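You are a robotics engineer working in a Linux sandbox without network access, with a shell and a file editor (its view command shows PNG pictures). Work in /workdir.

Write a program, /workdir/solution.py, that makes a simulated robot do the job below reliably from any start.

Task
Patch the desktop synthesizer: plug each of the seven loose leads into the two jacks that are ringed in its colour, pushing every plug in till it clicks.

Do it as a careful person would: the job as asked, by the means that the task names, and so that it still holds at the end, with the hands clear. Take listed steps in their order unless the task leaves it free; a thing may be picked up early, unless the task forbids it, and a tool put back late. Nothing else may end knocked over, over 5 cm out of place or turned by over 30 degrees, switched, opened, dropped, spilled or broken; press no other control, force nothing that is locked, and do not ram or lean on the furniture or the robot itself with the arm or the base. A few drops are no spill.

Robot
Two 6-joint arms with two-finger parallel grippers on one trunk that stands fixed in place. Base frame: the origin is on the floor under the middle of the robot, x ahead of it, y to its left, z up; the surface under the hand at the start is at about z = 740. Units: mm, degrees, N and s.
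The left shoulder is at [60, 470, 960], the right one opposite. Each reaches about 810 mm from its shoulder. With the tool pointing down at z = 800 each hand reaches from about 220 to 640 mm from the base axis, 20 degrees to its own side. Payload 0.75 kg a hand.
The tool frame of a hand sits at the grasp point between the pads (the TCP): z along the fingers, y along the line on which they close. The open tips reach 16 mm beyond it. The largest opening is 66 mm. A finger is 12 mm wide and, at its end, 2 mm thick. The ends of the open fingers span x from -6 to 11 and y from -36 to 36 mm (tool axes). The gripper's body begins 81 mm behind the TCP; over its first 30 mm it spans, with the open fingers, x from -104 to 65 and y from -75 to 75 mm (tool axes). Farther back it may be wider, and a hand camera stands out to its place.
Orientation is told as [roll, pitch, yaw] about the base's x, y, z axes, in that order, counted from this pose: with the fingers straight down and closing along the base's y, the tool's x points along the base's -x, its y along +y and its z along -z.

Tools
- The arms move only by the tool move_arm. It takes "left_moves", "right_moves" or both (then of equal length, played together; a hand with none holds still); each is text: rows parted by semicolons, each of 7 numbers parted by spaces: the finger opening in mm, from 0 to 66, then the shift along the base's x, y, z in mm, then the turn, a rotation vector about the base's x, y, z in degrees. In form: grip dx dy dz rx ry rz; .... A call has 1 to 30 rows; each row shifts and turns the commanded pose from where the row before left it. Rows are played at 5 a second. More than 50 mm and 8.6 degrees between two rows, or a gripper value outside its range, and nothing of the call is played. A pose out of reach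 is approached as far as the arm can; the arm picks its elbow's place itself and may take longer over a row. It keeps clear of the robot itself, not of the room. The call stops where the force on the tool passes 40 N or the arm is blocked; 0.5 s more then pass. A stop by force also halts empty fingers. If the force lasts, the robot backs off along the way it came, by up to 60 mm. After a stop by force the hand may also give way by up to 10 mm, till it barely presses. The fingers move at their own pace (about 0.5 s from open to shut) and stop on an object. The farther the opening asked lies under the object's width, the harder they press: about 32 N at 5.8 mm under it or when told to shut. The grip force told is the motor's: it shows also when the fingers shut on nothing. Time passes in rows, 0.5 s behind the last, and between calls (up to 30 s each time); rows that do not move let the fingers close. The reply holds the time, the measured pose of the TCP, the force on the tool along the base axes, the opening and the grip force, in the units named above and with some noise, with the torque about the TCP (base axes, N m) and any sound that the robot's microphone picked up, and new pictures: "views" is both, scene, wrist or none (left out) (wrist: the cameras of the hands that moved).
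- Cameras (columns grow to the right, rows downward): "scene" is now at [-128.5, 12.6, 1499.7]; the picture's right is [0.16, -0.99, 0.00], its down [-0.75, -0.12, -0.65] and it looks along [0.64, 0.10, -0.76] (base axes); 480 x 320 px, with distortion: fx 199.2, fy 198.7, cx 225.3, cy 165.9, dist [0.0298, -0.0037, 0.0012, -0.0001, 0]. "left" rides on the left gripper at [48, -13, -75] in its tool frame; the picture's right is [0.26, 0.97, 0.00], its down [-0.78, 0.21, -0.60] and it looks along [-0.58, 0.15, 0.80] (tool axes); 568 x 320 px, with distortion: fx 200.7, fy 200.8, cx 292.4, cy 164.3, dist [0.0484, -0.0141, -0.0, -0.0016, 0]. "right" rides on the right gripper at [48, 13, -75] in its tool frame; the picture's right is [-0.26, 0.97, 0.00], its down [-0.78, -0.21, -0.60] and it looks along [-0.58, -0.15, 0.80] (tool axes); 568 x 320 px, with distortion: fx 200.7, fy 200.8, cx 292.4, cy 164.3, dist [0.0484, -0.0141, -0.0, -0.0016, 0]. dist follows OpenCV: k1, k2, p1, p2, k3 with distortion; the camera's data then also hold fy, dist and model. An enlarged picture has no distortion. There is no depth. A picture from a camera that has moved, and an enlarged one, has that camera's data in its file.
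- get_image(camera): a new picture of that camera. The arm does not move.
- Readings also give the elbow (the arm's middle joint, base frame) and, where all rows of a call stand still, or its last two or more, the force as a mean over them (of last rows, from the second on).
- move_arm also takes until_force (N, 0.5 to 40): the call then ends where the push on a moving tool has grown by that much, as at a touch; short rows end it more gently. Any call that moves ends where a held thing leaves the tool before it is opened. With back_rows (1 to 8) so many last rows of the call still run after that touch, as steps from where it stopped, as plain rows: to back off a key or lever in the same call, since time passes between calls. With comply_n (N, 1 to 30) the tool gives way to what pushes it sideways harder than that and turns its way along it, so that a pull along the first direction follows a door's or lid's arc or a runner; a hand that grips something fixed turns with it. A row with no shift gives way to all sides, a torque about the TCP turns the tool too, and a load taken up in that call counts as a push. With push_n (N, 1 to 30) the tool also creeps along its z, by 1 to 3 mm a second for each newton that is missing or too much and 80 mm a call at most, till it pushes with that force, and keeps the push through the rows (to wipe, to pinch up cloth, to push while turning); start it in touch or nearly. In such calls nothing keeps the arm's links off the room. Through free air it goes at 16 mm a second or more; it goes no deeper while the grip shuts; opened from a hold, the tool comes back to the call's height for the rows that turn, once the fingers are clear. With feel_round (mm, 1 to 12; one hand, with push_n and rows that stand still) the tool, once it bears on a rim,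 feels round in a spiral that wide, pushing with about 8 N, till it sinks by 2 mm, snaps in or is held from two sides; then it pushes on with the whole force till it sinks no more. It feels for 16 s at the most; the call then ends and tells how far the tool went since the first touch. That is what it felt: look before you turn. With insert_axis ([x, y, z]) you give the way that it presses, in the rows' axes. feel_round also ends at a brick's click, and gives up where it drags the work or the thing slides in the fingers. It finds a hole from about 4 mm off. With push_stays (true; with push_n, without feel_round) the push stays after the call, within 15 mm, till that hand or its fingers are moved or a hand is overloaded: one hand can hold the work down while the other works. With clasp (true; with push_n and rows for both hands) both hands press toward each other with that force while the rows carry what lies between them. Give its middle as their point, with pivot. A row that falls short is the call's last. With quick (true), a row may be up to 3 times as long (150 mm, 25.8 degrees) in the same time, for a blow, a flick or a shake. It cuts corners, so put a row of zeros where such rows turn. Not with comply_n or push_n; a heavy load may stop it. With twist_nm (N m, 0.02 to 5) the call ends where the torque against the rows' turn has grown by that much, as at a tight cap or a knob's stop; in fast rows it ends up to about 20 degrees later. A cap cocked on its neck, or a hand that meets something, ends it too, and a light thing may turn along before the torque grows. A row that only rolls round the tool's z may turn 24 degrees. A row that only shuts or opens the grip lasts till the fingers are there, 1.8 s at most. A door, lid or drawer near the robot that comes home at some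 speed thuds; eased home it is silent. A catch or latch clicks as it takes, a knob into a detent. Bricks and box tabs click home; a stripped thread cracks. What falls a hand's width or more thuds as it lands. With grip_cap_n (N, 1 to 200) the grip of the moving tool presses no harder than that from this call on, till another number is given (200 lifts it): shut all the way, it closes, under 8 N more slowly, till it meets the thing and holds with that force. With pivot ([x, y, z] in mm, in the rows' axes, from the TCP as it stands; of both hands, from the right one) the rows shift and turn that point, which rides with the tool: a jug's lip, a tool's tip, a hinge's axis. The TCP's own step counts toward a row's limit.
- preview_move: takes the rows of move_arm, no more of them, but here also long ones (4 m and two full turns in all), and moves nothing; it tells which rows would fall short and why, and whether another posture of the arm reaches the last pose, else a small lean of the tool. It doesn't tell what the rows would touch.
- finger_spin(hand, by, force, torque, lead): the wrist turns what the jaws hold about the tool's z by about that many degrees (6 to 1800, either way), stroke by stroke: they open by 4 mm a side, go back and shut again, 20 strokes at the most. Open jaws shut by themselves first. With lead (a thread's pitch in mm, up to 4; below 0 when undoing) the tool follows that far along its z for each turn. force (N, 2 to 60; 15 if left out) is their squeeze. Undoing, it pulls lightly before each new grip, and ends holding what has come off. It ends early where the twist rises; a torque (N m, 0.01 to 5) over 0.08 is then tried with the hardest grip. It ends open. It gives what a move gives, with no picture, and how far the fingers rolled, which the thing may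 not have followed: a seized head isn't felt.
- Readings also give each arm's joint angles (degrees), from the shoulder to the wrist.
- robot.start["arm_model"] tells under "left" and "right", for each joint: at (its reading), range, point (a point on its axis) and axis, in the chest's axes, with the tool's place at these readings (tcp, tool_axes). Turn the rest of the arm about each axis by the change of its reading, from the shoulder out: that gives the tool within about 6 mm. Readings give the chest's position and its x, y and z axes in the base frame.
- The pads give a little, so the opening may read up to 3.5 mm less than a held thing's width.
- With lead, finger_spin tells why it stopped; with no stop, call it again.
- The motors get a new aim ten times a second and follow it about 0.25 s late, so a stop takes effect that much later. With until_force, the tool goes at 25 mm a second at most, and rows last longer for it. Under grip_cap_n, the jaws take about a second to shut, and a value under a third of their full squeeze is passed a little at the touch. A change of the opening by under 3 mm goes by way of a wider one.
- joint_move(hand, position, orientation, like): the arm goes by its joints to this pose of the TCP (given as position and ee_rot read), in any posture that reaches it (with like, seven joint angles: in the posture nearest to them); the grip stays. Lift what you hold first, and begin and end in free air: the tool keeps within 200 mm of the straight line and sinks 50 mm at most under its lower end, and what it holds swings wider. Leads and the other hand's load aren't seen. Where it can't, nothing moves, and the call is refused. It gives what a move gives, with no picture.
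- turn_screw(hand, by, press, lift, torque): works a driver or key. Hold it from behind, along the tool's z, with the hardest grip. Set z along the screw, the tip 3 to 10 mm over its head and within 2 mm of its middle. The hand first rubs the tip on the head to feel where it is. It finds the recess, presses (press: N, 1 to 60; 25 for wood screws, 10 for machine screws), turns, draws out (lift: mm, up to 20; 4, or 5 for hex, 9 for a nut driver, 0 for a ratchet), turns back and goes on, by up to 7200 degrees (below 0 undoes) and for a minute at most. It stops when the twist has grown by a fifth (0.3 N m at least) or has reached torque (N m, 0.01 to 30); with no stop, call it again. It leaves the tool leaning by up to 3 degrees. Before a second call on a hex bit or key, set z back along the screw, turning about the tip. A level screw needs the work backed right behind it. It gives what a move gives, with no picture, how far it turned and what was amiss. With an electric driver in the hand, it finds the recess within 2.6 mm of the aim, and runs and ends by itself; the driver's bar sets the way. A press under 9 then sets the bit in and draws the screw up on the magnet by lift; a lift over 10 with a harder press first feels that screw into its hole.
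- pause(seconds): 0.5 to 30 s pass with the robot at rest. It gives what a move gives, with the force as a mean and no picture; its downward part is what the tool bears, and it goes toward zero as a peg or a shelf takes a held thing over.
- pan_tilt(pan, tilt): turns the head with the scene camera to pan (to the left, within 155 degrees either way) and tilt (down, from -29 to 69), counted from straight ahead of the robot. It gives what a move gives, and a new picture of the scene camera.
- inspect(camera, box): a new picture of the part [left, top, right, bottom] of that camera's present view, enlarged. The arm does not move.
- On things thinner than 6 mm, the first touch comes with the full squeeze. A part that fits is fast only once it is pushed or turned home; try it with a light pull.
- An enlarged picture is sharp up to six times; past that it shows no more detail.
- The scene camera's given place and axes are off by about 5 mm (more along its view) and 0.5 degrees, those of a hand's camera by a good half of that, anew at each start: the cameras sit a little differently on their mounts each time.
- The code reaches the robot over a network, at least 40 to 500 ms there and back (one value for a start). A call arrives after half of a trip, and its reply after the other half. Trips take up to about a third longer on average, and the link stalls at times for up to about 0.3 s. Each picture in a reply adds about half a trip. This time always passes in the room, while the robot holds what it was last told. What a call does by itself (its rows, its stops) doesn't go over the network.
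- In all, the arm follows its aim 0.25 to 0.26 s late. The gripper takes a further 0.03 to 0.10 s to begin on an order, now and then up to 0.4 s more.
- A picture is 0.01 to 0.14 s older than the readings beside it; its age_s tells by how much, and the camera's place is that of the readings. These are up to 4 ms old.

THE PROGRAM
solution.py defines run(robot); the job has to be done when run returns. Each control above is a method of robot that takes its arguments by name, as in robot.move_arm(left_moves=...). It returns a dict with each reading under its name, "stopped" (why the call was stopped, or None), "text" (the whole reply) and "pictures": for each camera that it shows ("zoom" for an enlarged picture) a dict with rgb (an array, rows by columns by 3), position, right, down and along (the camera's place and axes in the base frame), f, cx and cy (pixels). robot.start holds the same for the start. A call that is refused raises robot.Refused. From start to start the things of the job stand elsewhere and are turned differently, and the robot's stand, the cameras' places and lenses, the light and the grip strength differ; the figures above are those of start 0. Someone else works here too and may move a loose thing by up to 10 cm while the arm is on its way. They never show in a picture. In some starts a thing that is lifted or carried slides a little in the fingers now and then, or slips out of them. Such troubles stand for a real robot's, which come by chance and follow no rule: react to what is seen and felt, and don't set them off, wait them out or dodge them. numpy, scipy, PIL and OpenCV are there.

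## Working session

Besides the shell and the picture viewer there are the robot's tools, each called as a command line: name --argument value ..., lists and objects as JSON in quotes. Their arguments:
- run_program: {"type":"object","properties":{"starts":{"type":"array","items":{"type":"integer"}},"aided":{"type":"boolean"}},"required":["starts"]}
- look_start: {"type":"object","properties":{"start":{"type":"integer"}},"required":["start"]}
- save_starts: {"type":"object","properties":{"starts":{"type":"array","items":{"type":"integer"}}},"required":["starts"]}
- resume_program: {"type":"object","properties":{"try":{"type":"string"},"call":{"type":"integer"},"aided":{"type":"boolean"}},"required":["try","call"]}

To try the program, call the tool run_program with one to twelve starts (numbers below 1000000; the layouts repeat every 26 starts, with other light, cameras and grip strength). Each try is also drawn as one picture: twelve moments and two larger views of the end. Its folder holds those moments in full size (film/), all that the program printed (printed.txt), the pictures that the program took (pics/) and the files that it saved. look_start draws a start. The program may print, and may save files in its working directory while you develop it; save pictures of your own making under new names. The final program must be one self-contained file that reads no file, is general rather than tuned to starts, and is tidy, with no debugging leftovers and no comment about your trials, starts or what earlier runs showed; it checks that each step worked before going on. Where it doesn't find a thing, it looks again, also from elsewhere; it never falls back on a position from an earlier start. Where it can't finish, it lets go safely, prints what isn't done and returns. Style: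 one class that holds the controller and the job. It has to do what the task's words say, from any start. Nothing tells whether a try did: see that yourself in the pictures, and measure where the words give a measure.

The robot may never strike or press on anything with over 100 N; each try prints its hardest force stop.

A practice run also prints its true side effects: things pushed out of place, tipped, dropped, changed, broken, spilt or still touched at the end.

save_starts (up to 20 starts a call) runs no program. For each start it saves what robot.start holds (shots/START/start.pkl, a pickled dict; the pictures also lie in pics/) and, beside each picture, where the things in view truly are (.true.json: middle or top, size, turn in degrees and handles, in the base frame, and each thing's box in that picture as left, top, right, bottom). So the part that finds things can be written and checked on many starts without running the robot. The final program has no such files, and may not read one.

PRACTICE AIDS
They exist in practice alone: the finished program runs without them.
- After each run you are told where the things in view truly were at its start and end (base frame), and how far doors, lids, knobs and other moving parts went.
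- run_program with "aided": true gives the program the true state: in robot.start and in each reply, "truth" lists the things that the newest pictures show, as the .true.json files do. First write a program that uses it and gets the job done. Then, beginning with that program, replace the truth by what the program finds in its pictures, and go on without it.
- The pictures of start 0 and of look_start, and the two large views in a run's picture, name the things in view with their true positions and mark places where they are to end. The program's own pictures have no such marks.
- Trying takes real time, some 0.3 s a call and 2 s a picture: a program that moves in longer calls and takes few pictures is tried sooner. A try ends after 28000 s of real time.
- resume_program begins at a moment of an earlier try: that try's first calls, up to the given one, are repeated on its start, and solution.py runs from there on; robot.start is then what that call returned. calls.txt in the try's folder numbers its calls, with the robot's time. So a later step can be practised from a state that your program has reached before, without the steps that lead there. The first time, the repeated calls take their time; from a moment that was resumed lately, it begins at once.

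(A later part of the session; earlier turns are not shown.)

```bash
cd /workdir; wc -l src/*.py; sed -n 1,440p src/d_job.py
```

```text
  167 src/a_math.py
  166 src/b_kin.py
  330 src/c_see.py
  891 src/d_job.py
   57 src/z_dev.py
 1611 total


class Patcher:
    """Drives the two arms and plugs the leads into the synthesizer."""

    def __init__(self, robot):
        self.robot = robot
        self.state, self.poses = {}, {}
        self.take(robot.start)
        self.scene, self.lens = None, robot.start['pictures']
        self.aim = dict(self.poses)
        self.side = {hand: np.zeros(6) for hand in HANDS}
        self.gap = dict.fromkeys(HANDS, 66.)
        self.eye, self.cast = {}, {}
        self.sightings = {hand: np.c_[0.02 * np.eye(3), np.zeros(3)] for hand in HANDS}
        for hand in HANDS:
            if hand not in self.lens: continue  #D
            picture, (p, R) = self.lens[hand], self.poses[hand]
            self.eye[hand] = R.T @ camera_axes(picture), (picture['position'] - p) @ R
        self.panel, self.rings, self.palette = None, {}, {}
        self.seated, self.first_seen = set(), {}
        self.view, self.ground, self.edge = [], None, None
        self.socket, self.hole = None, None
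        self.offset = {hand: np.zeros(3) for hand in HANDS}
        self.mishaps, self.unplugged, self.passes = [], 0, 0
        self.busy, self.held, self.facets, self.taken = None, None, None, None

    # Moving.

    def take(self, reply):
        self.state.update(reply)
        for hand in HANDS:
            if hand + '_position' in reply:
                R = Rotation.from_euler('xyz', reply[hand + '_ee_rot'], degrees=True).as_matrix()
                self.poses[hand] = np.array(reply[hand + '_position'], float), R @ TOOL_DOWN
        return reply

    def call(self, tool, **arguments):
        return self.take(getattr(self.robot, tool)(**arguments))

    def joints(self, hand):
        return inverse(hand, *self.poses[hand])

    def neutral(self, hand):
        """The command under which the hand stays where it is without pushing."""
        q = self.joints(hand)
        return forward(hand, q + sag(q))

    def command(self, hand, poses, gap=None, touch=False):
        """Plays commanded poses as rows; a stop is a trouble unless a touch is expected."""
        self.gap[hand] = self.gap[hand] if gap is None else gap
        rows = []
        for p, R in poses:
            shift, spin = p - self.aim[hand][0], rotvec(R @ self.aim[hand][1].T)
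            count = int(max(norm(shift) / 49.9, norm(spin) / 8.55)) + 1
            rows += [' '.join(f'{value:.4f}' for value in (self.gap[hand], *shift / count, *spin / count))] * count
            self.aim[hand] = p, R
        for k in range(0, len(rows), 30):
            reply = self.call('move_arm', **{hand + '_moves': '; '.join(rows[k:k + 30])})
            if reply['stopped']:
                self.aim[hand] = self.neutral(hand)
                say('   STOP', reply['stopped'][:90])  #D
                if touch:
                    break
                raise Trouble(reply['stopped'])
        return reply

    def follow(self, hand, path, gap=None, speed=45., ease=1.67, trim=0., touch=False, tolerance=25.):
        """Follows a joint path, making up for the joints' sag and friction, and checks that the hand has got there."""
        poses, last = [], path[0]
        for q in paced(hand, path, speed, ease):
            moving = abs(q - last) > 0.03
            self.side[hand], last = np.where(moving, np.sign(q - last), self.side[hand]), np.where(moving, q, last)
            poses.append(forward(hand, q + sag(q) + self.side[hand] * FRICTION + trim))
        reply = self.command(hand, poses, gap, touch)
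        say('    miss', self.poses[hand][0] - forward(hand, path[-1])[0], self.joints(hand), self.state[hand + '_ft_force'])  #D
        if norm(self.poses[hand][0] - forward(hand, path[-1])[0]) > tolerance:
            say('TEXT', reply['text'][:300].replace('\n', ' | '))  #D
            self.aim[hand] = self.neutral(hand)
            raise Trouble('the hand is held back')

    def trim(self, hand):
        """By how much more than foreseen the joints trail their command; true while the hand is free."""
        q = self.joints(hand)
        return np.clip(wrap(inverse(hand, *self.aim[hand]) - q - sag(q) - self.side[hand] * FRICTION), -TRIM, TRIM)

    def line(self, hand, p, R=None, **options):
        """Moves the tool straight to a pose."""
        start, axes = self.poses[hand]
        t = np.linspace(0, 1, 25)[:, None]
        spin = np.zeros(3) if R is None else rotvec(R @ axes.T)
        path = inverse(hand, start + (p - start) * t, rotmat(spin * t) @ axes)
        self.follow(hand, np.unwrap(path, period=360, axis=0), **options)

    def press(self, hand, p, R, force, trim):
        """Eases the tool to a pose while a force builds up at the held plug's tip."""
        q = inverse(hand, p, R)
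        places, axes = forward(hand, q + np.vstack([np.zeros(6), 0.01 * np.eye(6)]))
        tips = places + axes @ (self.held[1] + TIP * self.held[0][:, 0])
        torques = np.degrees(tips[1:] - tips[0]) / 10 @ force
        self.side[hand] = np.where(abs(torques) > STIFFNESS * np.radians(FRICTION) / 2, np.sign(torques), self.side[hand])
        goal = q + sag(q) + self.side[hand] * FRICTION + trim + np.degrees(torques / STIFFNESS)
        path = np.linspace(inverse(hand, *self.aim[hand]), goal, 4)[1:]
        return self.command(hand, zip(*forward(hand, path)))

    def carry(self, hand, stations, **options):
        """Takes the held plug's middle through stations, each a point and the wrist's angles there."""
        knots = [np.r_[station] for station in [self.station(hand), *stations]]
        dense = np.vstack([np.linspace(a, b, 20) for a, b in zip(knots, knots[1:])])
        self.follow(hand, steer(hand, self.held[1], dense[:, :3], dense[:, 3:]), **options)
        self.check_hold(hand)

    def station(self, hand):
        """Where the held plug's middle is, and the wrist's angles."""
        p, R = self.poses[hand]
        return p + R @ self.held[1], self.joints(hand)[3:]

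    def swing(self, hand, p, R):
        """Goes by the joints to a pose in free air."""
        q = inverse(hand, p, R)
        try:
            reply = self.call('joint_move', hand=hand, position=p.tolist(), like=np.insert(q * JOINT_SIGNS[hand], 2, 0).tolist(),
                              orientation=Rotation.from_matrix(R @ TOOL_DOWN).as_euler('xyz', degrees=True).tolist())
        except self.robot.Refused:
            now, t = self.joints(hand), np.linspace(0, 1, 40)[:, None]
            start = self.poses[hand][0]
            say('REFUSED')  #D
            return self.follow(hand, steer(hand, np.zeros(3), start + (p - start) * t, now[3:] + (q - now)[3:] * t))
        self.aim[hand] = self.neutral(hand) if reply['stopped'] else (p, R)
        if reply['stopped']:
            raise Trouble(reply['stopped'])

    def come_over(self, hand, p, R):
        """Goes high above a pose, with the wrist set for it."""
        self.swing(hand, *forward(hand, steer(hand, np.zeros(3), np.r_[p[:2], 1000.], inverse(hand, p, R)[3:])))

    def park(self, hand):
        self.swing(hand, np.array([360., SHOULDER[hand][1], 1040.]), tool_axes(0., 10., 0.))

    def grip(self, hand, gap):
        """Sets the fingers with the arm at ease; a stop by force halts them, so they get a second go."""
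        for _ in range(2):
            if not self.command(hand, [self.neutral(hand)] * 2, gap, touch=True)['stopped']:
                break

    def withdraw(self):
        """The hand at work lets go, backs out along its fingers, rises and parks."""
        hand, self.held = self.busy, None
        if hand:
            if self.gap[hand] < 17:
                self.grip(hand, 17.)
            (p, R), wrist = self.poses[hand], self.joints(hand)[3:]
            if p[2] < 890:
                back = outward(hand, p + unit(UP - R[:, 2]) * 60, 290)
                path = np.vstack([np.linspace(p, back, 10), np.linspace(back, outward(hand, np.r_[back[:2], 980.], 340), 10)])
                self.follow(hand, steer(hand, np.zeros(3), path, np.tile(wrist, (20, 1))), speed=35.)
            self.park(hand)
        self.busy = None

    # Seeing.

    def enlarge(self, camera, corner, size):
        box = np.r_[corner, corner + size].astype(int).tolist()
        return dict(self.robot.inspect(camera=camera, box=box)['pictures']['zoom'])

    def zoom(self, hand, points):
        """An enlarged picture of these points from a hand's camera."""
        (p, R), (axes, eye) = self.poses[hand], self.eye[hand]
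        lens = self.lens[hand]
        size, uv = np.array(lens['rgb'].shape[1::-1]), pixels(lens, ((points - p) @ R - eye) @ axes)
        half = size * np.clip((np.ptp(uv, axis=0) / size).max(), 0.2, 0.98) / 2
        picture = self.enlarge(hand, np.clip((uv.min(0) + uv.max(0)) / 2, half, size - half) - half, 2 * half)
        R = camera_axes(picture) @ axes.T
        self.poses[hand] = picture['position'] - R @ eye, R
        return picture

    def mount(self, hand):
        """How far the hand's camera sits from its given place, in tool axes."""
        return np.linalg.solve(self.sightings[hand][:, :3], self.sightings[hand][:, 3])

    def sight_fingers(self, hand, picture):
        """Learns about the camera's mount from where the open fingertips show."""
        p, R = self.poses[hand]
        for finger in finger_points(self.gap[hand]):
            ray = sight_finger(picture, p + finger[:12] @ R.T)
            if ray is not None:
                across = np.eye(3) - np.outer(ray @ R, ray @ R)
                self.sightings[hand] += np.c_[across, across @ (finger[2] - (picture['position'] - p) @ R)]

    def placed(self, hand, picture):
        return {**picture, 'position': picture['position'] + self.poses[hand][1] @ self.mount(hand)}

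    def fingers(self, hand, sections):
        """Corners of the fingers' outer sections, the finger on the camera's side first."""
        p, R = self.poses[hand]
        points = finger_points(self.state[hand + '_finger_gap'])[:, :4 * sections]
        return p + points[::-1 if self.eye[hand][1][1] > 0 else 1] @ R.T

    def colours(self, hand):
        return {name: colour * self.cast[hand] for name, colour in self.palette.items()}

    def survey(self, low, high, z=TABLE):
        """Enlarged pictures from the head that cover a part of the table, or of a plane above it."""
        uv = project(self.scene, np.array([[x, y, z] for x in (low[0], high[0]) for y in (low[1], high[1])]))
        size, tile = np.array(self.scene['rgb'].shape[1::-1]), np.array([96, 64])
        first, last = np.clip(uv.min(0), 0, size - tile), np.clip(uv.max(0) - tile, 0, size - tile)
        counts = np.ceil(np.maximum(last - first, 0) / (tile - 3)).astype(int) + 1
        corners = itertools.product(*(np.linspace(a, b, n) if n > 1 else [(a + b) / 2] for a, b, n in zip(first, last, counts)))
        return [self.enlarge('scene', corner, tile) for corner in corners]

    def jack(self, index, panel=None):
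        axes, origin = panel or self.panel
        return origin + JACKS[index] @ axes.T

    def front_zone(self):
        return np.maximum(self.panel[1][:2] - [260, 380], WORKSPACE[0]), self.panel[1][:2] + [90, 380]

    def read_panel(self):
        """Finds the synthesizer and the colours of its rings; tells whether each colour has two."""
        self.panel = find_grid([self.scene])
        self.panel = find_grid(pictures := self.survey(*self.front_zone()))
        colours = np.median(plan_view(pictures, self.jack(slice(None))[:, None] + circle(8.5, 24)), 1)
        hues, saturations, values = hsv(colours / np.maximum(colours[colours.min(1).argmax()], 1))
        self.rings = {jack: 'white' if saturations[jack] < 0.25 else min(HUES, key=lambda name: abs(wrap(hues[jack] - HUES[name])))
                      for jack in range(len(JACKS)) if values[jack] > 0.4}
        self.palette = {name: colours[self.jacks_of(name)].mean(0) for name in set(self.rings.values())}
        x, y = self.panel[1][:2]
        self.palette['table'] = np.median(plan_view(pictures, plan_grid((x - 125, y - 300), (x - 75, y + 300), 4., TABLE)), (0, 1))
        for hand in HANDS:
            self.cast[hand] = table_colour(self.lens[hand]['rgb'], self.palette['table']) / self.palette['table']
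        say('panel', self.panel[1], bearing(self.panel[0][:, 0]), self.rings)  #D
        return all(len(self.jacks_of(name)) == 2 for name in LEADS)

    def track_panel(self):
        """Renews the synthesizer's pose, as it slides easily, and checks that no plug has come out again.
        Gives pictures of it and of the table in front."""
        for reach in (5., 45.):
            low, high = self.front_zone()
            pictures, pivot = self.survey(low, high + [2 * reach, 0]), self.panel[1]
            picture, spread = overhead(pictures, pivot, 150 + 2.5 * reach), np.array([reach, reach, 0.01, 0.01, 0.01, reach / 4])
            panel, count = locate_panel(picture, self.palette, self.rings, self.panel, pivot, spread)
            say('  track', panel[1] - pivot, rotvec(panel[0] @ self.panel[0].T), count)  #D
            if count > 120:
                self.panel = panel
                say('  EMPTY', [jack for jack in self.seated if hole_shows(pictures, self.jack(jack))])  #D
                self.seated = {jack for jack in self.seated if not hole_shows(pictures, self.jack(jack))}
                break
        return pictures

    def extent(self, side):
        """How far out the synthesizer's jacks stand, or the plugs on this side of them lay."""
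        x, y, _ = self.panel[1]
        return max([x] + [middle[0] for middle in self.first_seen.values() if (middle[1] - y) * side > 0])

    def read_ground(self, pictures, name):
        """Maps where these pictures show the table bare before and beside the synthesizer, where they would without this lead,
        and where they show the lead; and finds the table's near edge."""
        P = plan_grid(*WORKSPACE, 2., TABLE + 4)
        view = plan_view(pictures, P)
        wood = table_colour(view, self.palette['table'])
        likeness = np.degrees(np.arccos(np.clip(unit(view) @ unit(wood), -1, 1)))
        bare = ramp(likeness, 6, 4) * ramp(norm(view) / norm(wood), 0.55, 0.7)
        own = (lead_map(view, self.palette, name)[..., 0] > 0.2).astype(np.uint8)
        own = cv2.dilate(cv2.morphologyEx(own, cv2.MORPH_TOPHAT, np.ones((9, 9))), np.ones((5, 5)))
        u, v, _ = np.moveaxis((P - self.panel[1]) @ self.panel[0], -1, 0)
        usable = (u < CASE[0, 0]) | (abs(v) > CASE[1, 1]) & (P[..., 0] < np.where(v > 0, self.extent(1), self.extent(-1)) + 55)
        self.edge = P[np.argmax(bare[:, abs(P[0, :, 1] - self.panel[1][1]) < 300].mean(1) > 0.5), 0, 0]
        self.view, self.ground = pictures, np.dstack([bare * usable, np.maximum(bare, own) * usable, own]).astype(np.float32)

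    def jacks_of(self, name):
        return [jack for jack, ring in self.rings.items() if ring == name]

    def open_jacks(self, name):
        return [jack for jack in self.jacks_of(name) if jack not in self.seated]

    def plausible(self, name, middle, eye):
        """Whether a loose plug of this lead can lie here: not behind the synthesizer's outline, and within its cable's reach."""
        axes, origin = self.panel
        u, v, _ = (middle + (eye - middle) * (origin[2] - middle[2]) / (eye[2] - middle[2]) - origin) @ axes
        return not (-49 < u < 100 and abs(v) < 150) and all(
            norm(middle - self.jack(jack)) < 350 for jack in self.seated.intersection(self.jacks_of(name)))

    def loose_plugs(self, pictures, zone, name, palette=None):
        """The lead's plugs that lie on this part of the table."""
        P = plan_grid(*zone, 1., TABLE + PLUG_RADIUS)
        found = [candidate for candidate in find_plugs(lead_map(plan_view(pictures, P), palette or self.palette, name), P)
                 if self.plausible(name, candidate[1], pictures[0]['position'])]
        say('  seen', name, [(round(s, 2), m.round(), round(yaw)) for s, m, yaw in found])  #D
        return [Plug(middle, yaw) for score, middle, yaw in found if score > 0.5][:len(self.open_jacks(name))]

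    def scan(self, name):
        """Looks for a lead's plugs with the hands' cameras, from several places above the table."""
        for hand, (x, y) in itertools.product(HANDS, ((280., 220.), (430., 330.))):
            self.busy = hand
            self.swing(hand, np.array([x, np.copysign(y, SHOULDER[hand][1]), 950.]), TOOL_DOWN)
            self.grip(hand, 66.)
            size = np.array(self.lens[hand]['rgb'].shape[1::-1]) // 2
            pictures = [self.placed(hand, self.enlarge(hand, size * corner, size)) for corner in np.ndindex(2, 2)]
            draw_plan(pictures, *WORKSPACE)  #D
            self.withdraw()
            if plugs := self.loose_plugs(pictures, WORKSPACE, name, self.colours(hand)):
                return [Plug(plug.middle - self.offset[hand], plug.yaw) for plug in plugs]

    def find_lead(self, name, doubt):
        """The lead's loose plugs: looked for round the synthesizer and where they lay at first, then on the whole table,
        then, and also in doubt, from elsewhere."""
        pictures, zone = self.track_panel(), self.front_zone()
        draw_plan(pictures, *zone)  #D
        if name in self.first_seen and len(self.open_jacks(name)) == 2:
            pictures += self.survey(*np.clip(self.first_seen[name][:2] + [[-95, -150], [95, 150]], *WORKSPACE))
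            zone = WORKSPACE
        plugs = self.loose_plugs(pictures, zone, name)
        if len(plugs) < len(self.open_jacks(name)):
            pictures = self.survey(*WORKSPACE)
            plugs = self.loose_plugs(pictures, WORKSPACE, name)
        self.read_ground(pictures, name)
        return self.scan(name) or plugs if doubt or not plugs else plugs

    def newly_shown(self, name, pictures, P):
        """Where these pictures show the lead's colour in a level plane, and those before this step did not."""
        now, before = (lead_map(plan_view(view, P), self.palette, name)[..., 0] for view in (pictures, self.view))
        return now * (1 - cv2.dilate(before, np.ones((7, 7))))

    def spot_mate(self, name, point):
        """Where the plug that hangs from the held one shows, level with the point where it is expected."""
        P = plan_grid(point - 125, point + 125, 1., point[2])
        new = self.newly_shown(name, self.survey(point - 60, point + 60, point[2]), P)
        thick = (cv2.GaussianBlur(new, (0, 0), 3) - cv2.GaussianBlur(new, (0, 0), 12)) * np.exp(-(norm(P - point) / 250) ** 2)
        say('   MATE', P[least(-thick)] - point, thick.max())  #D
        return P[least(-thick)] if thick.max() > 0.4 else point

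    def overhangs(self, name, ends):
        """Whether the lead, laid out between these ends, reaches the table's edge, over which it would slide when let go."""
        low, high = (self.edge - 25, min(ends[:, 1]) - 20), (self.edge + 60, max(ends[:, 1]) + 20)
        P = plan_grid(low, high, 1., TABLE + 4)
        new = cv2.erode(self.newly_shown(name, pictures := self.survey(low, high), P), np.ones((2, 2)))
        say('   EDGE', self.edge, new[P[..., 0] < self.edge + 14].sum(), new.sum())  #D
        cv2.imwrite(f"m{DEV['calls']:04d}.jpg", np.vstack([plan_view(pictures, P), 255 * np.dstack([new] * 3)])[::-1, ::-1, ::-1].astype(np.uint8))  #D
        return new[P[..., 0] < self.edge + 14].sum() > 15

    def spot_plug(self, hand, name, plug, grasp, reach):
        """The lying plug as the hand's camera sees it, within reach of where it is expected, and the grasp that takes it
        with the least turn of the hand."""
        (p, R), facing = self.poses[hand], plug.yaw + grasp[3]
        picture = self.zoom(hand, np.vstack([plug.middle + circle(reach + 32, 8), p + finger_points(self.gap[hand] + 28)[:, 2] @ R.T]))
        note('spot', picture=picture, hand=hand, name=name, plug=tuple(plug), reach=reach, pose=(p, R), gap=self.gap[hand], mount=self.mount(hand), palette=self.colours(hand))  #D
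        self.sight_fingers(hand, picture)
        picture = self.placed(hand, picture)
        self.cast[hand] = table_colour(picture['rgb'], self.colours(hand)['table']) / self.palette['table']
        maps = lead_map(picture['rgb'], self.colours(hand), name)
        if reach > 10:
            P = plan_grid(plug.middle - reach - 45, plug.middle + reach + 45, 1., plug.middle[2])
            found = [Plug(middle, yaw) for _, middle, yaw in find_plugs(sample(maps, project(picture, P)), P)
                     if norm(middle - plug.middle) < reach and abs(wrap(yaw - plug.yaw)) < 30]
            if not found:
                draw(picture, plug.middle, lying(plug.yaw))  #D
                raise Trouble('the plug is not where it was seen')
            plug = min(found, key=lambda other: norm(other.middle - plug.middle))
        shown = finger_mask(picture, self.fingers(hand, 4))
        axes, middle, agreement = fit_plug(picture, maps[..., 0], shown, lying(plug.yaw), plug.middle, (6, 6, 8, 12, 5))
        say('   spot', middle, bearing(axes[:, 0]), 'pitch', -np.degrees(axes[2, 0]), 'agree', agreement, 'mount', self.mount(hand))  #D
        draw(picture, middle, axes)  #D
        if reach <= 10:
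            count, facets, exact = match_plug(picture, maps[..., 2], shown, lying(bearing(axes[:, 0])), middle, 12)
            say('   exact', (exact - middle) @ axes, 'pitch', -np.degrees(facets[2, 0]), 'count', round(count))  #D
            if count > 30:
                axes, middle = facets, exact
            elif agreement < 0.45:
                raise Trouble('the plug does not show clearly')
        elif agreement < 0.35:
            axes, middle = lying(plug.yaw), plug.middle
        yaw, skew = bearing(axes[:, 0]), max(abs(grasp[3]), 8)
        return Plug(middle, yaw), np.r_[grasp[:3], np.clip(wrap(facing - yaw), -skew, skew)]

    def spot_held(self, hand, name, picture):
        """Measures where the plug sits between the fingers; an earlier measure stands unless the picture shows a slip."""
        p, R = self.poses[hand]
        axes, middle = R @ self.held[0], p + R @ self.held[1]
        maps, shown = lead_map(picture['rgb'], self.colours(hand), name), finger_mask(picture, self.fingers(hand, 3)[:1])
        note('held', picture=picture, hand=hand, name=name, pose=(p, R), held=self.held, facets=self.facets, gap=self.state[hand + '_finger_gap'], palettes=[self.colours(hand)])  #D
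        pale, pitch, needed = maps[..., 2], 12, 36
        if self.facets is not None:
            pale, pitch = 0 * pale, 4
            needed = max(needed, 14 + gauge_plug(picture, pale, shown, R @ self.facets, middle, (0.4, 0.2, 0.2, 0.5, 0.5, 4))[0])
        _, rough, _ = fit_plug(picture, maps[..., 0], shown, axes, middle, (5, 2, 2, 5, 2))
        count, facets, found = match_plug(picture, pale, shown, axes, rough, pitch)
        shift = (found - middle) @ axes
        slip = norm(np.cross(unit(middle - picture['position']), found - middle + FRONT * (facets - axes)[:, 0]))
        say('   held', shift, 'pitch', -np.degrees(facets[:, 0] @ axes[:, 2]), 'count', round(count), 'needed', round(needed), 'angle', np.degrees(np.arccos(facets[:, 0] @ R[:, 2])), 'slip', slip, 'SLIP' * int(count > needed and self.facets is not None and slip > 2))  #D
        if count > needed and (self.facets is None or slip > 2) and (abs(shift + 1.5 * UP) < [12, 4, 7.5]).all():
            up = unit(np.cross(facets[:, 0], axes[:, 1]))
            self.held = R.T @ np.c_[facets[:, 0], np.cross(up, facets[:, 0]), up], (found - p) @ R
            self.facets = R.T @ facets
        if self.facets is not None:  #D
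            draw_edges(picture, p + R @ self.held[1], R @ self.facets)  #D

    def spot_panel(self, hand, jack, panel, spread):
        """The panel's pose as the hand's camera sees it, and the picture, which also shows what is over the jack."""
        pivot = self.jack(jack, panel)
        picture = self.zoom(hand, np.vstack([pivot + circle(45 + 2.5 * spread[0], 8), pivot + UP * (62 + spread[0])]))
        picture = self.placed(hand, picture)
        note('panel', picture=picture, hand=hand, jack=jack, panel=panel, spread=spread, palette=self.colours(hand), seated=set(self.seated), rings=self.rings)  #D
        panel, count = locate_panel(picture, self.colours(hand), self.rings, panel, pivot, np.repeat(spread, 3))
        say('   panel', hand, self.jack(jack, panel) - pivot, rotvec(panel[0] @ self.panel[0].T), 'count', count)  #D
        draw_rings(picture, panel)  #D
        if count < 40:
            raise Trouble('the rings do not show clearly')
        return panel, picture

    # Planning.

    def obstacles(self, seated, reach=0.):
        """Boxes to keep clear of, with the plugs in these jacks. Beside the synthesizer, what stands farther out than it,
        than the plugs lay and than this reach is taken to be tall."""
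        y = self.panel[1][1]
        boxes = [(*self.panel, *CASE), (*self.panel, (52, -140, 0), (72, 140, 20)),
                 (np.eye(3), 0, (-500, -900, 0), (STAND_FRONT, 900, STAND_TOP))]
        boxes += [(np.eye(3), 0, (max(self.extent(side) + 20, reach), y + side - 350, 0), (1200, y + side + 350, TABLE + 190))
                  for side in (-570, 570)]
        return boxes + [(*self.panel, JACKS[jack] - [5, 5, 0], JACKS[jack] + [5, 5, FRONT - TAIL - 2]) for jack in seated]

    def costs(self, hand, p, R, gap, boxes):
        """Costs of tool poses; those near an earlier mishap cost more, so that a failed step is tried another way."""
        costs = strain(inverse(hand, p + self.offset[hand], R))
        reached = np.isfinite(costs)
        costs[reached] += crowding(p[reached], R[reached], gap, boxes)
        return costs + sum(1.5 * np.exp(-(norm(p - place) / 100) ** 2 - ((R - axes) ** 2).sum((-1, -2)) / 0.4)
                           for place, axes in self.mishaps)

    def grasp_costs(self, hand, plug, grasps, boxes):
        lean, skew = abs(grasps[..., 2]), abs(grasps[..., 3])
        return self.costs(hand, *grasp_pose(plug, grasps), 24., boxes) + lean * (12 + skew) / 720 + (skew / 30) ** 2

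    def pick_costs(self, hand, plug):
        """Costs of taking a plug with each grasp; the hand's camera should look down on it, and the table beside it be bare."""
        R = tool_axes(0., GRASPS[..., 0], GRASPS[..., 1], GRASPS[..., 2])
        sight = (R @ unit(grip_point(R) - self.eye[hand][1])[..., None])[..., 0]
        beside = plug.middle + patch(range(-20, 16, 3), (-15, -12, 12, 15)) @ turn(2, plug.yaw).T
        return (self.grasp_costs(hand, plug, GRASPS, self.obstacles(self.seated, plug.middle[0] + self.leeway(plug)))
                + 8 * self.clutter(beside, 1, own=True).mean() + excess(np.degrees(np.arccos(-sight[..., 2])), 25, 20))
```

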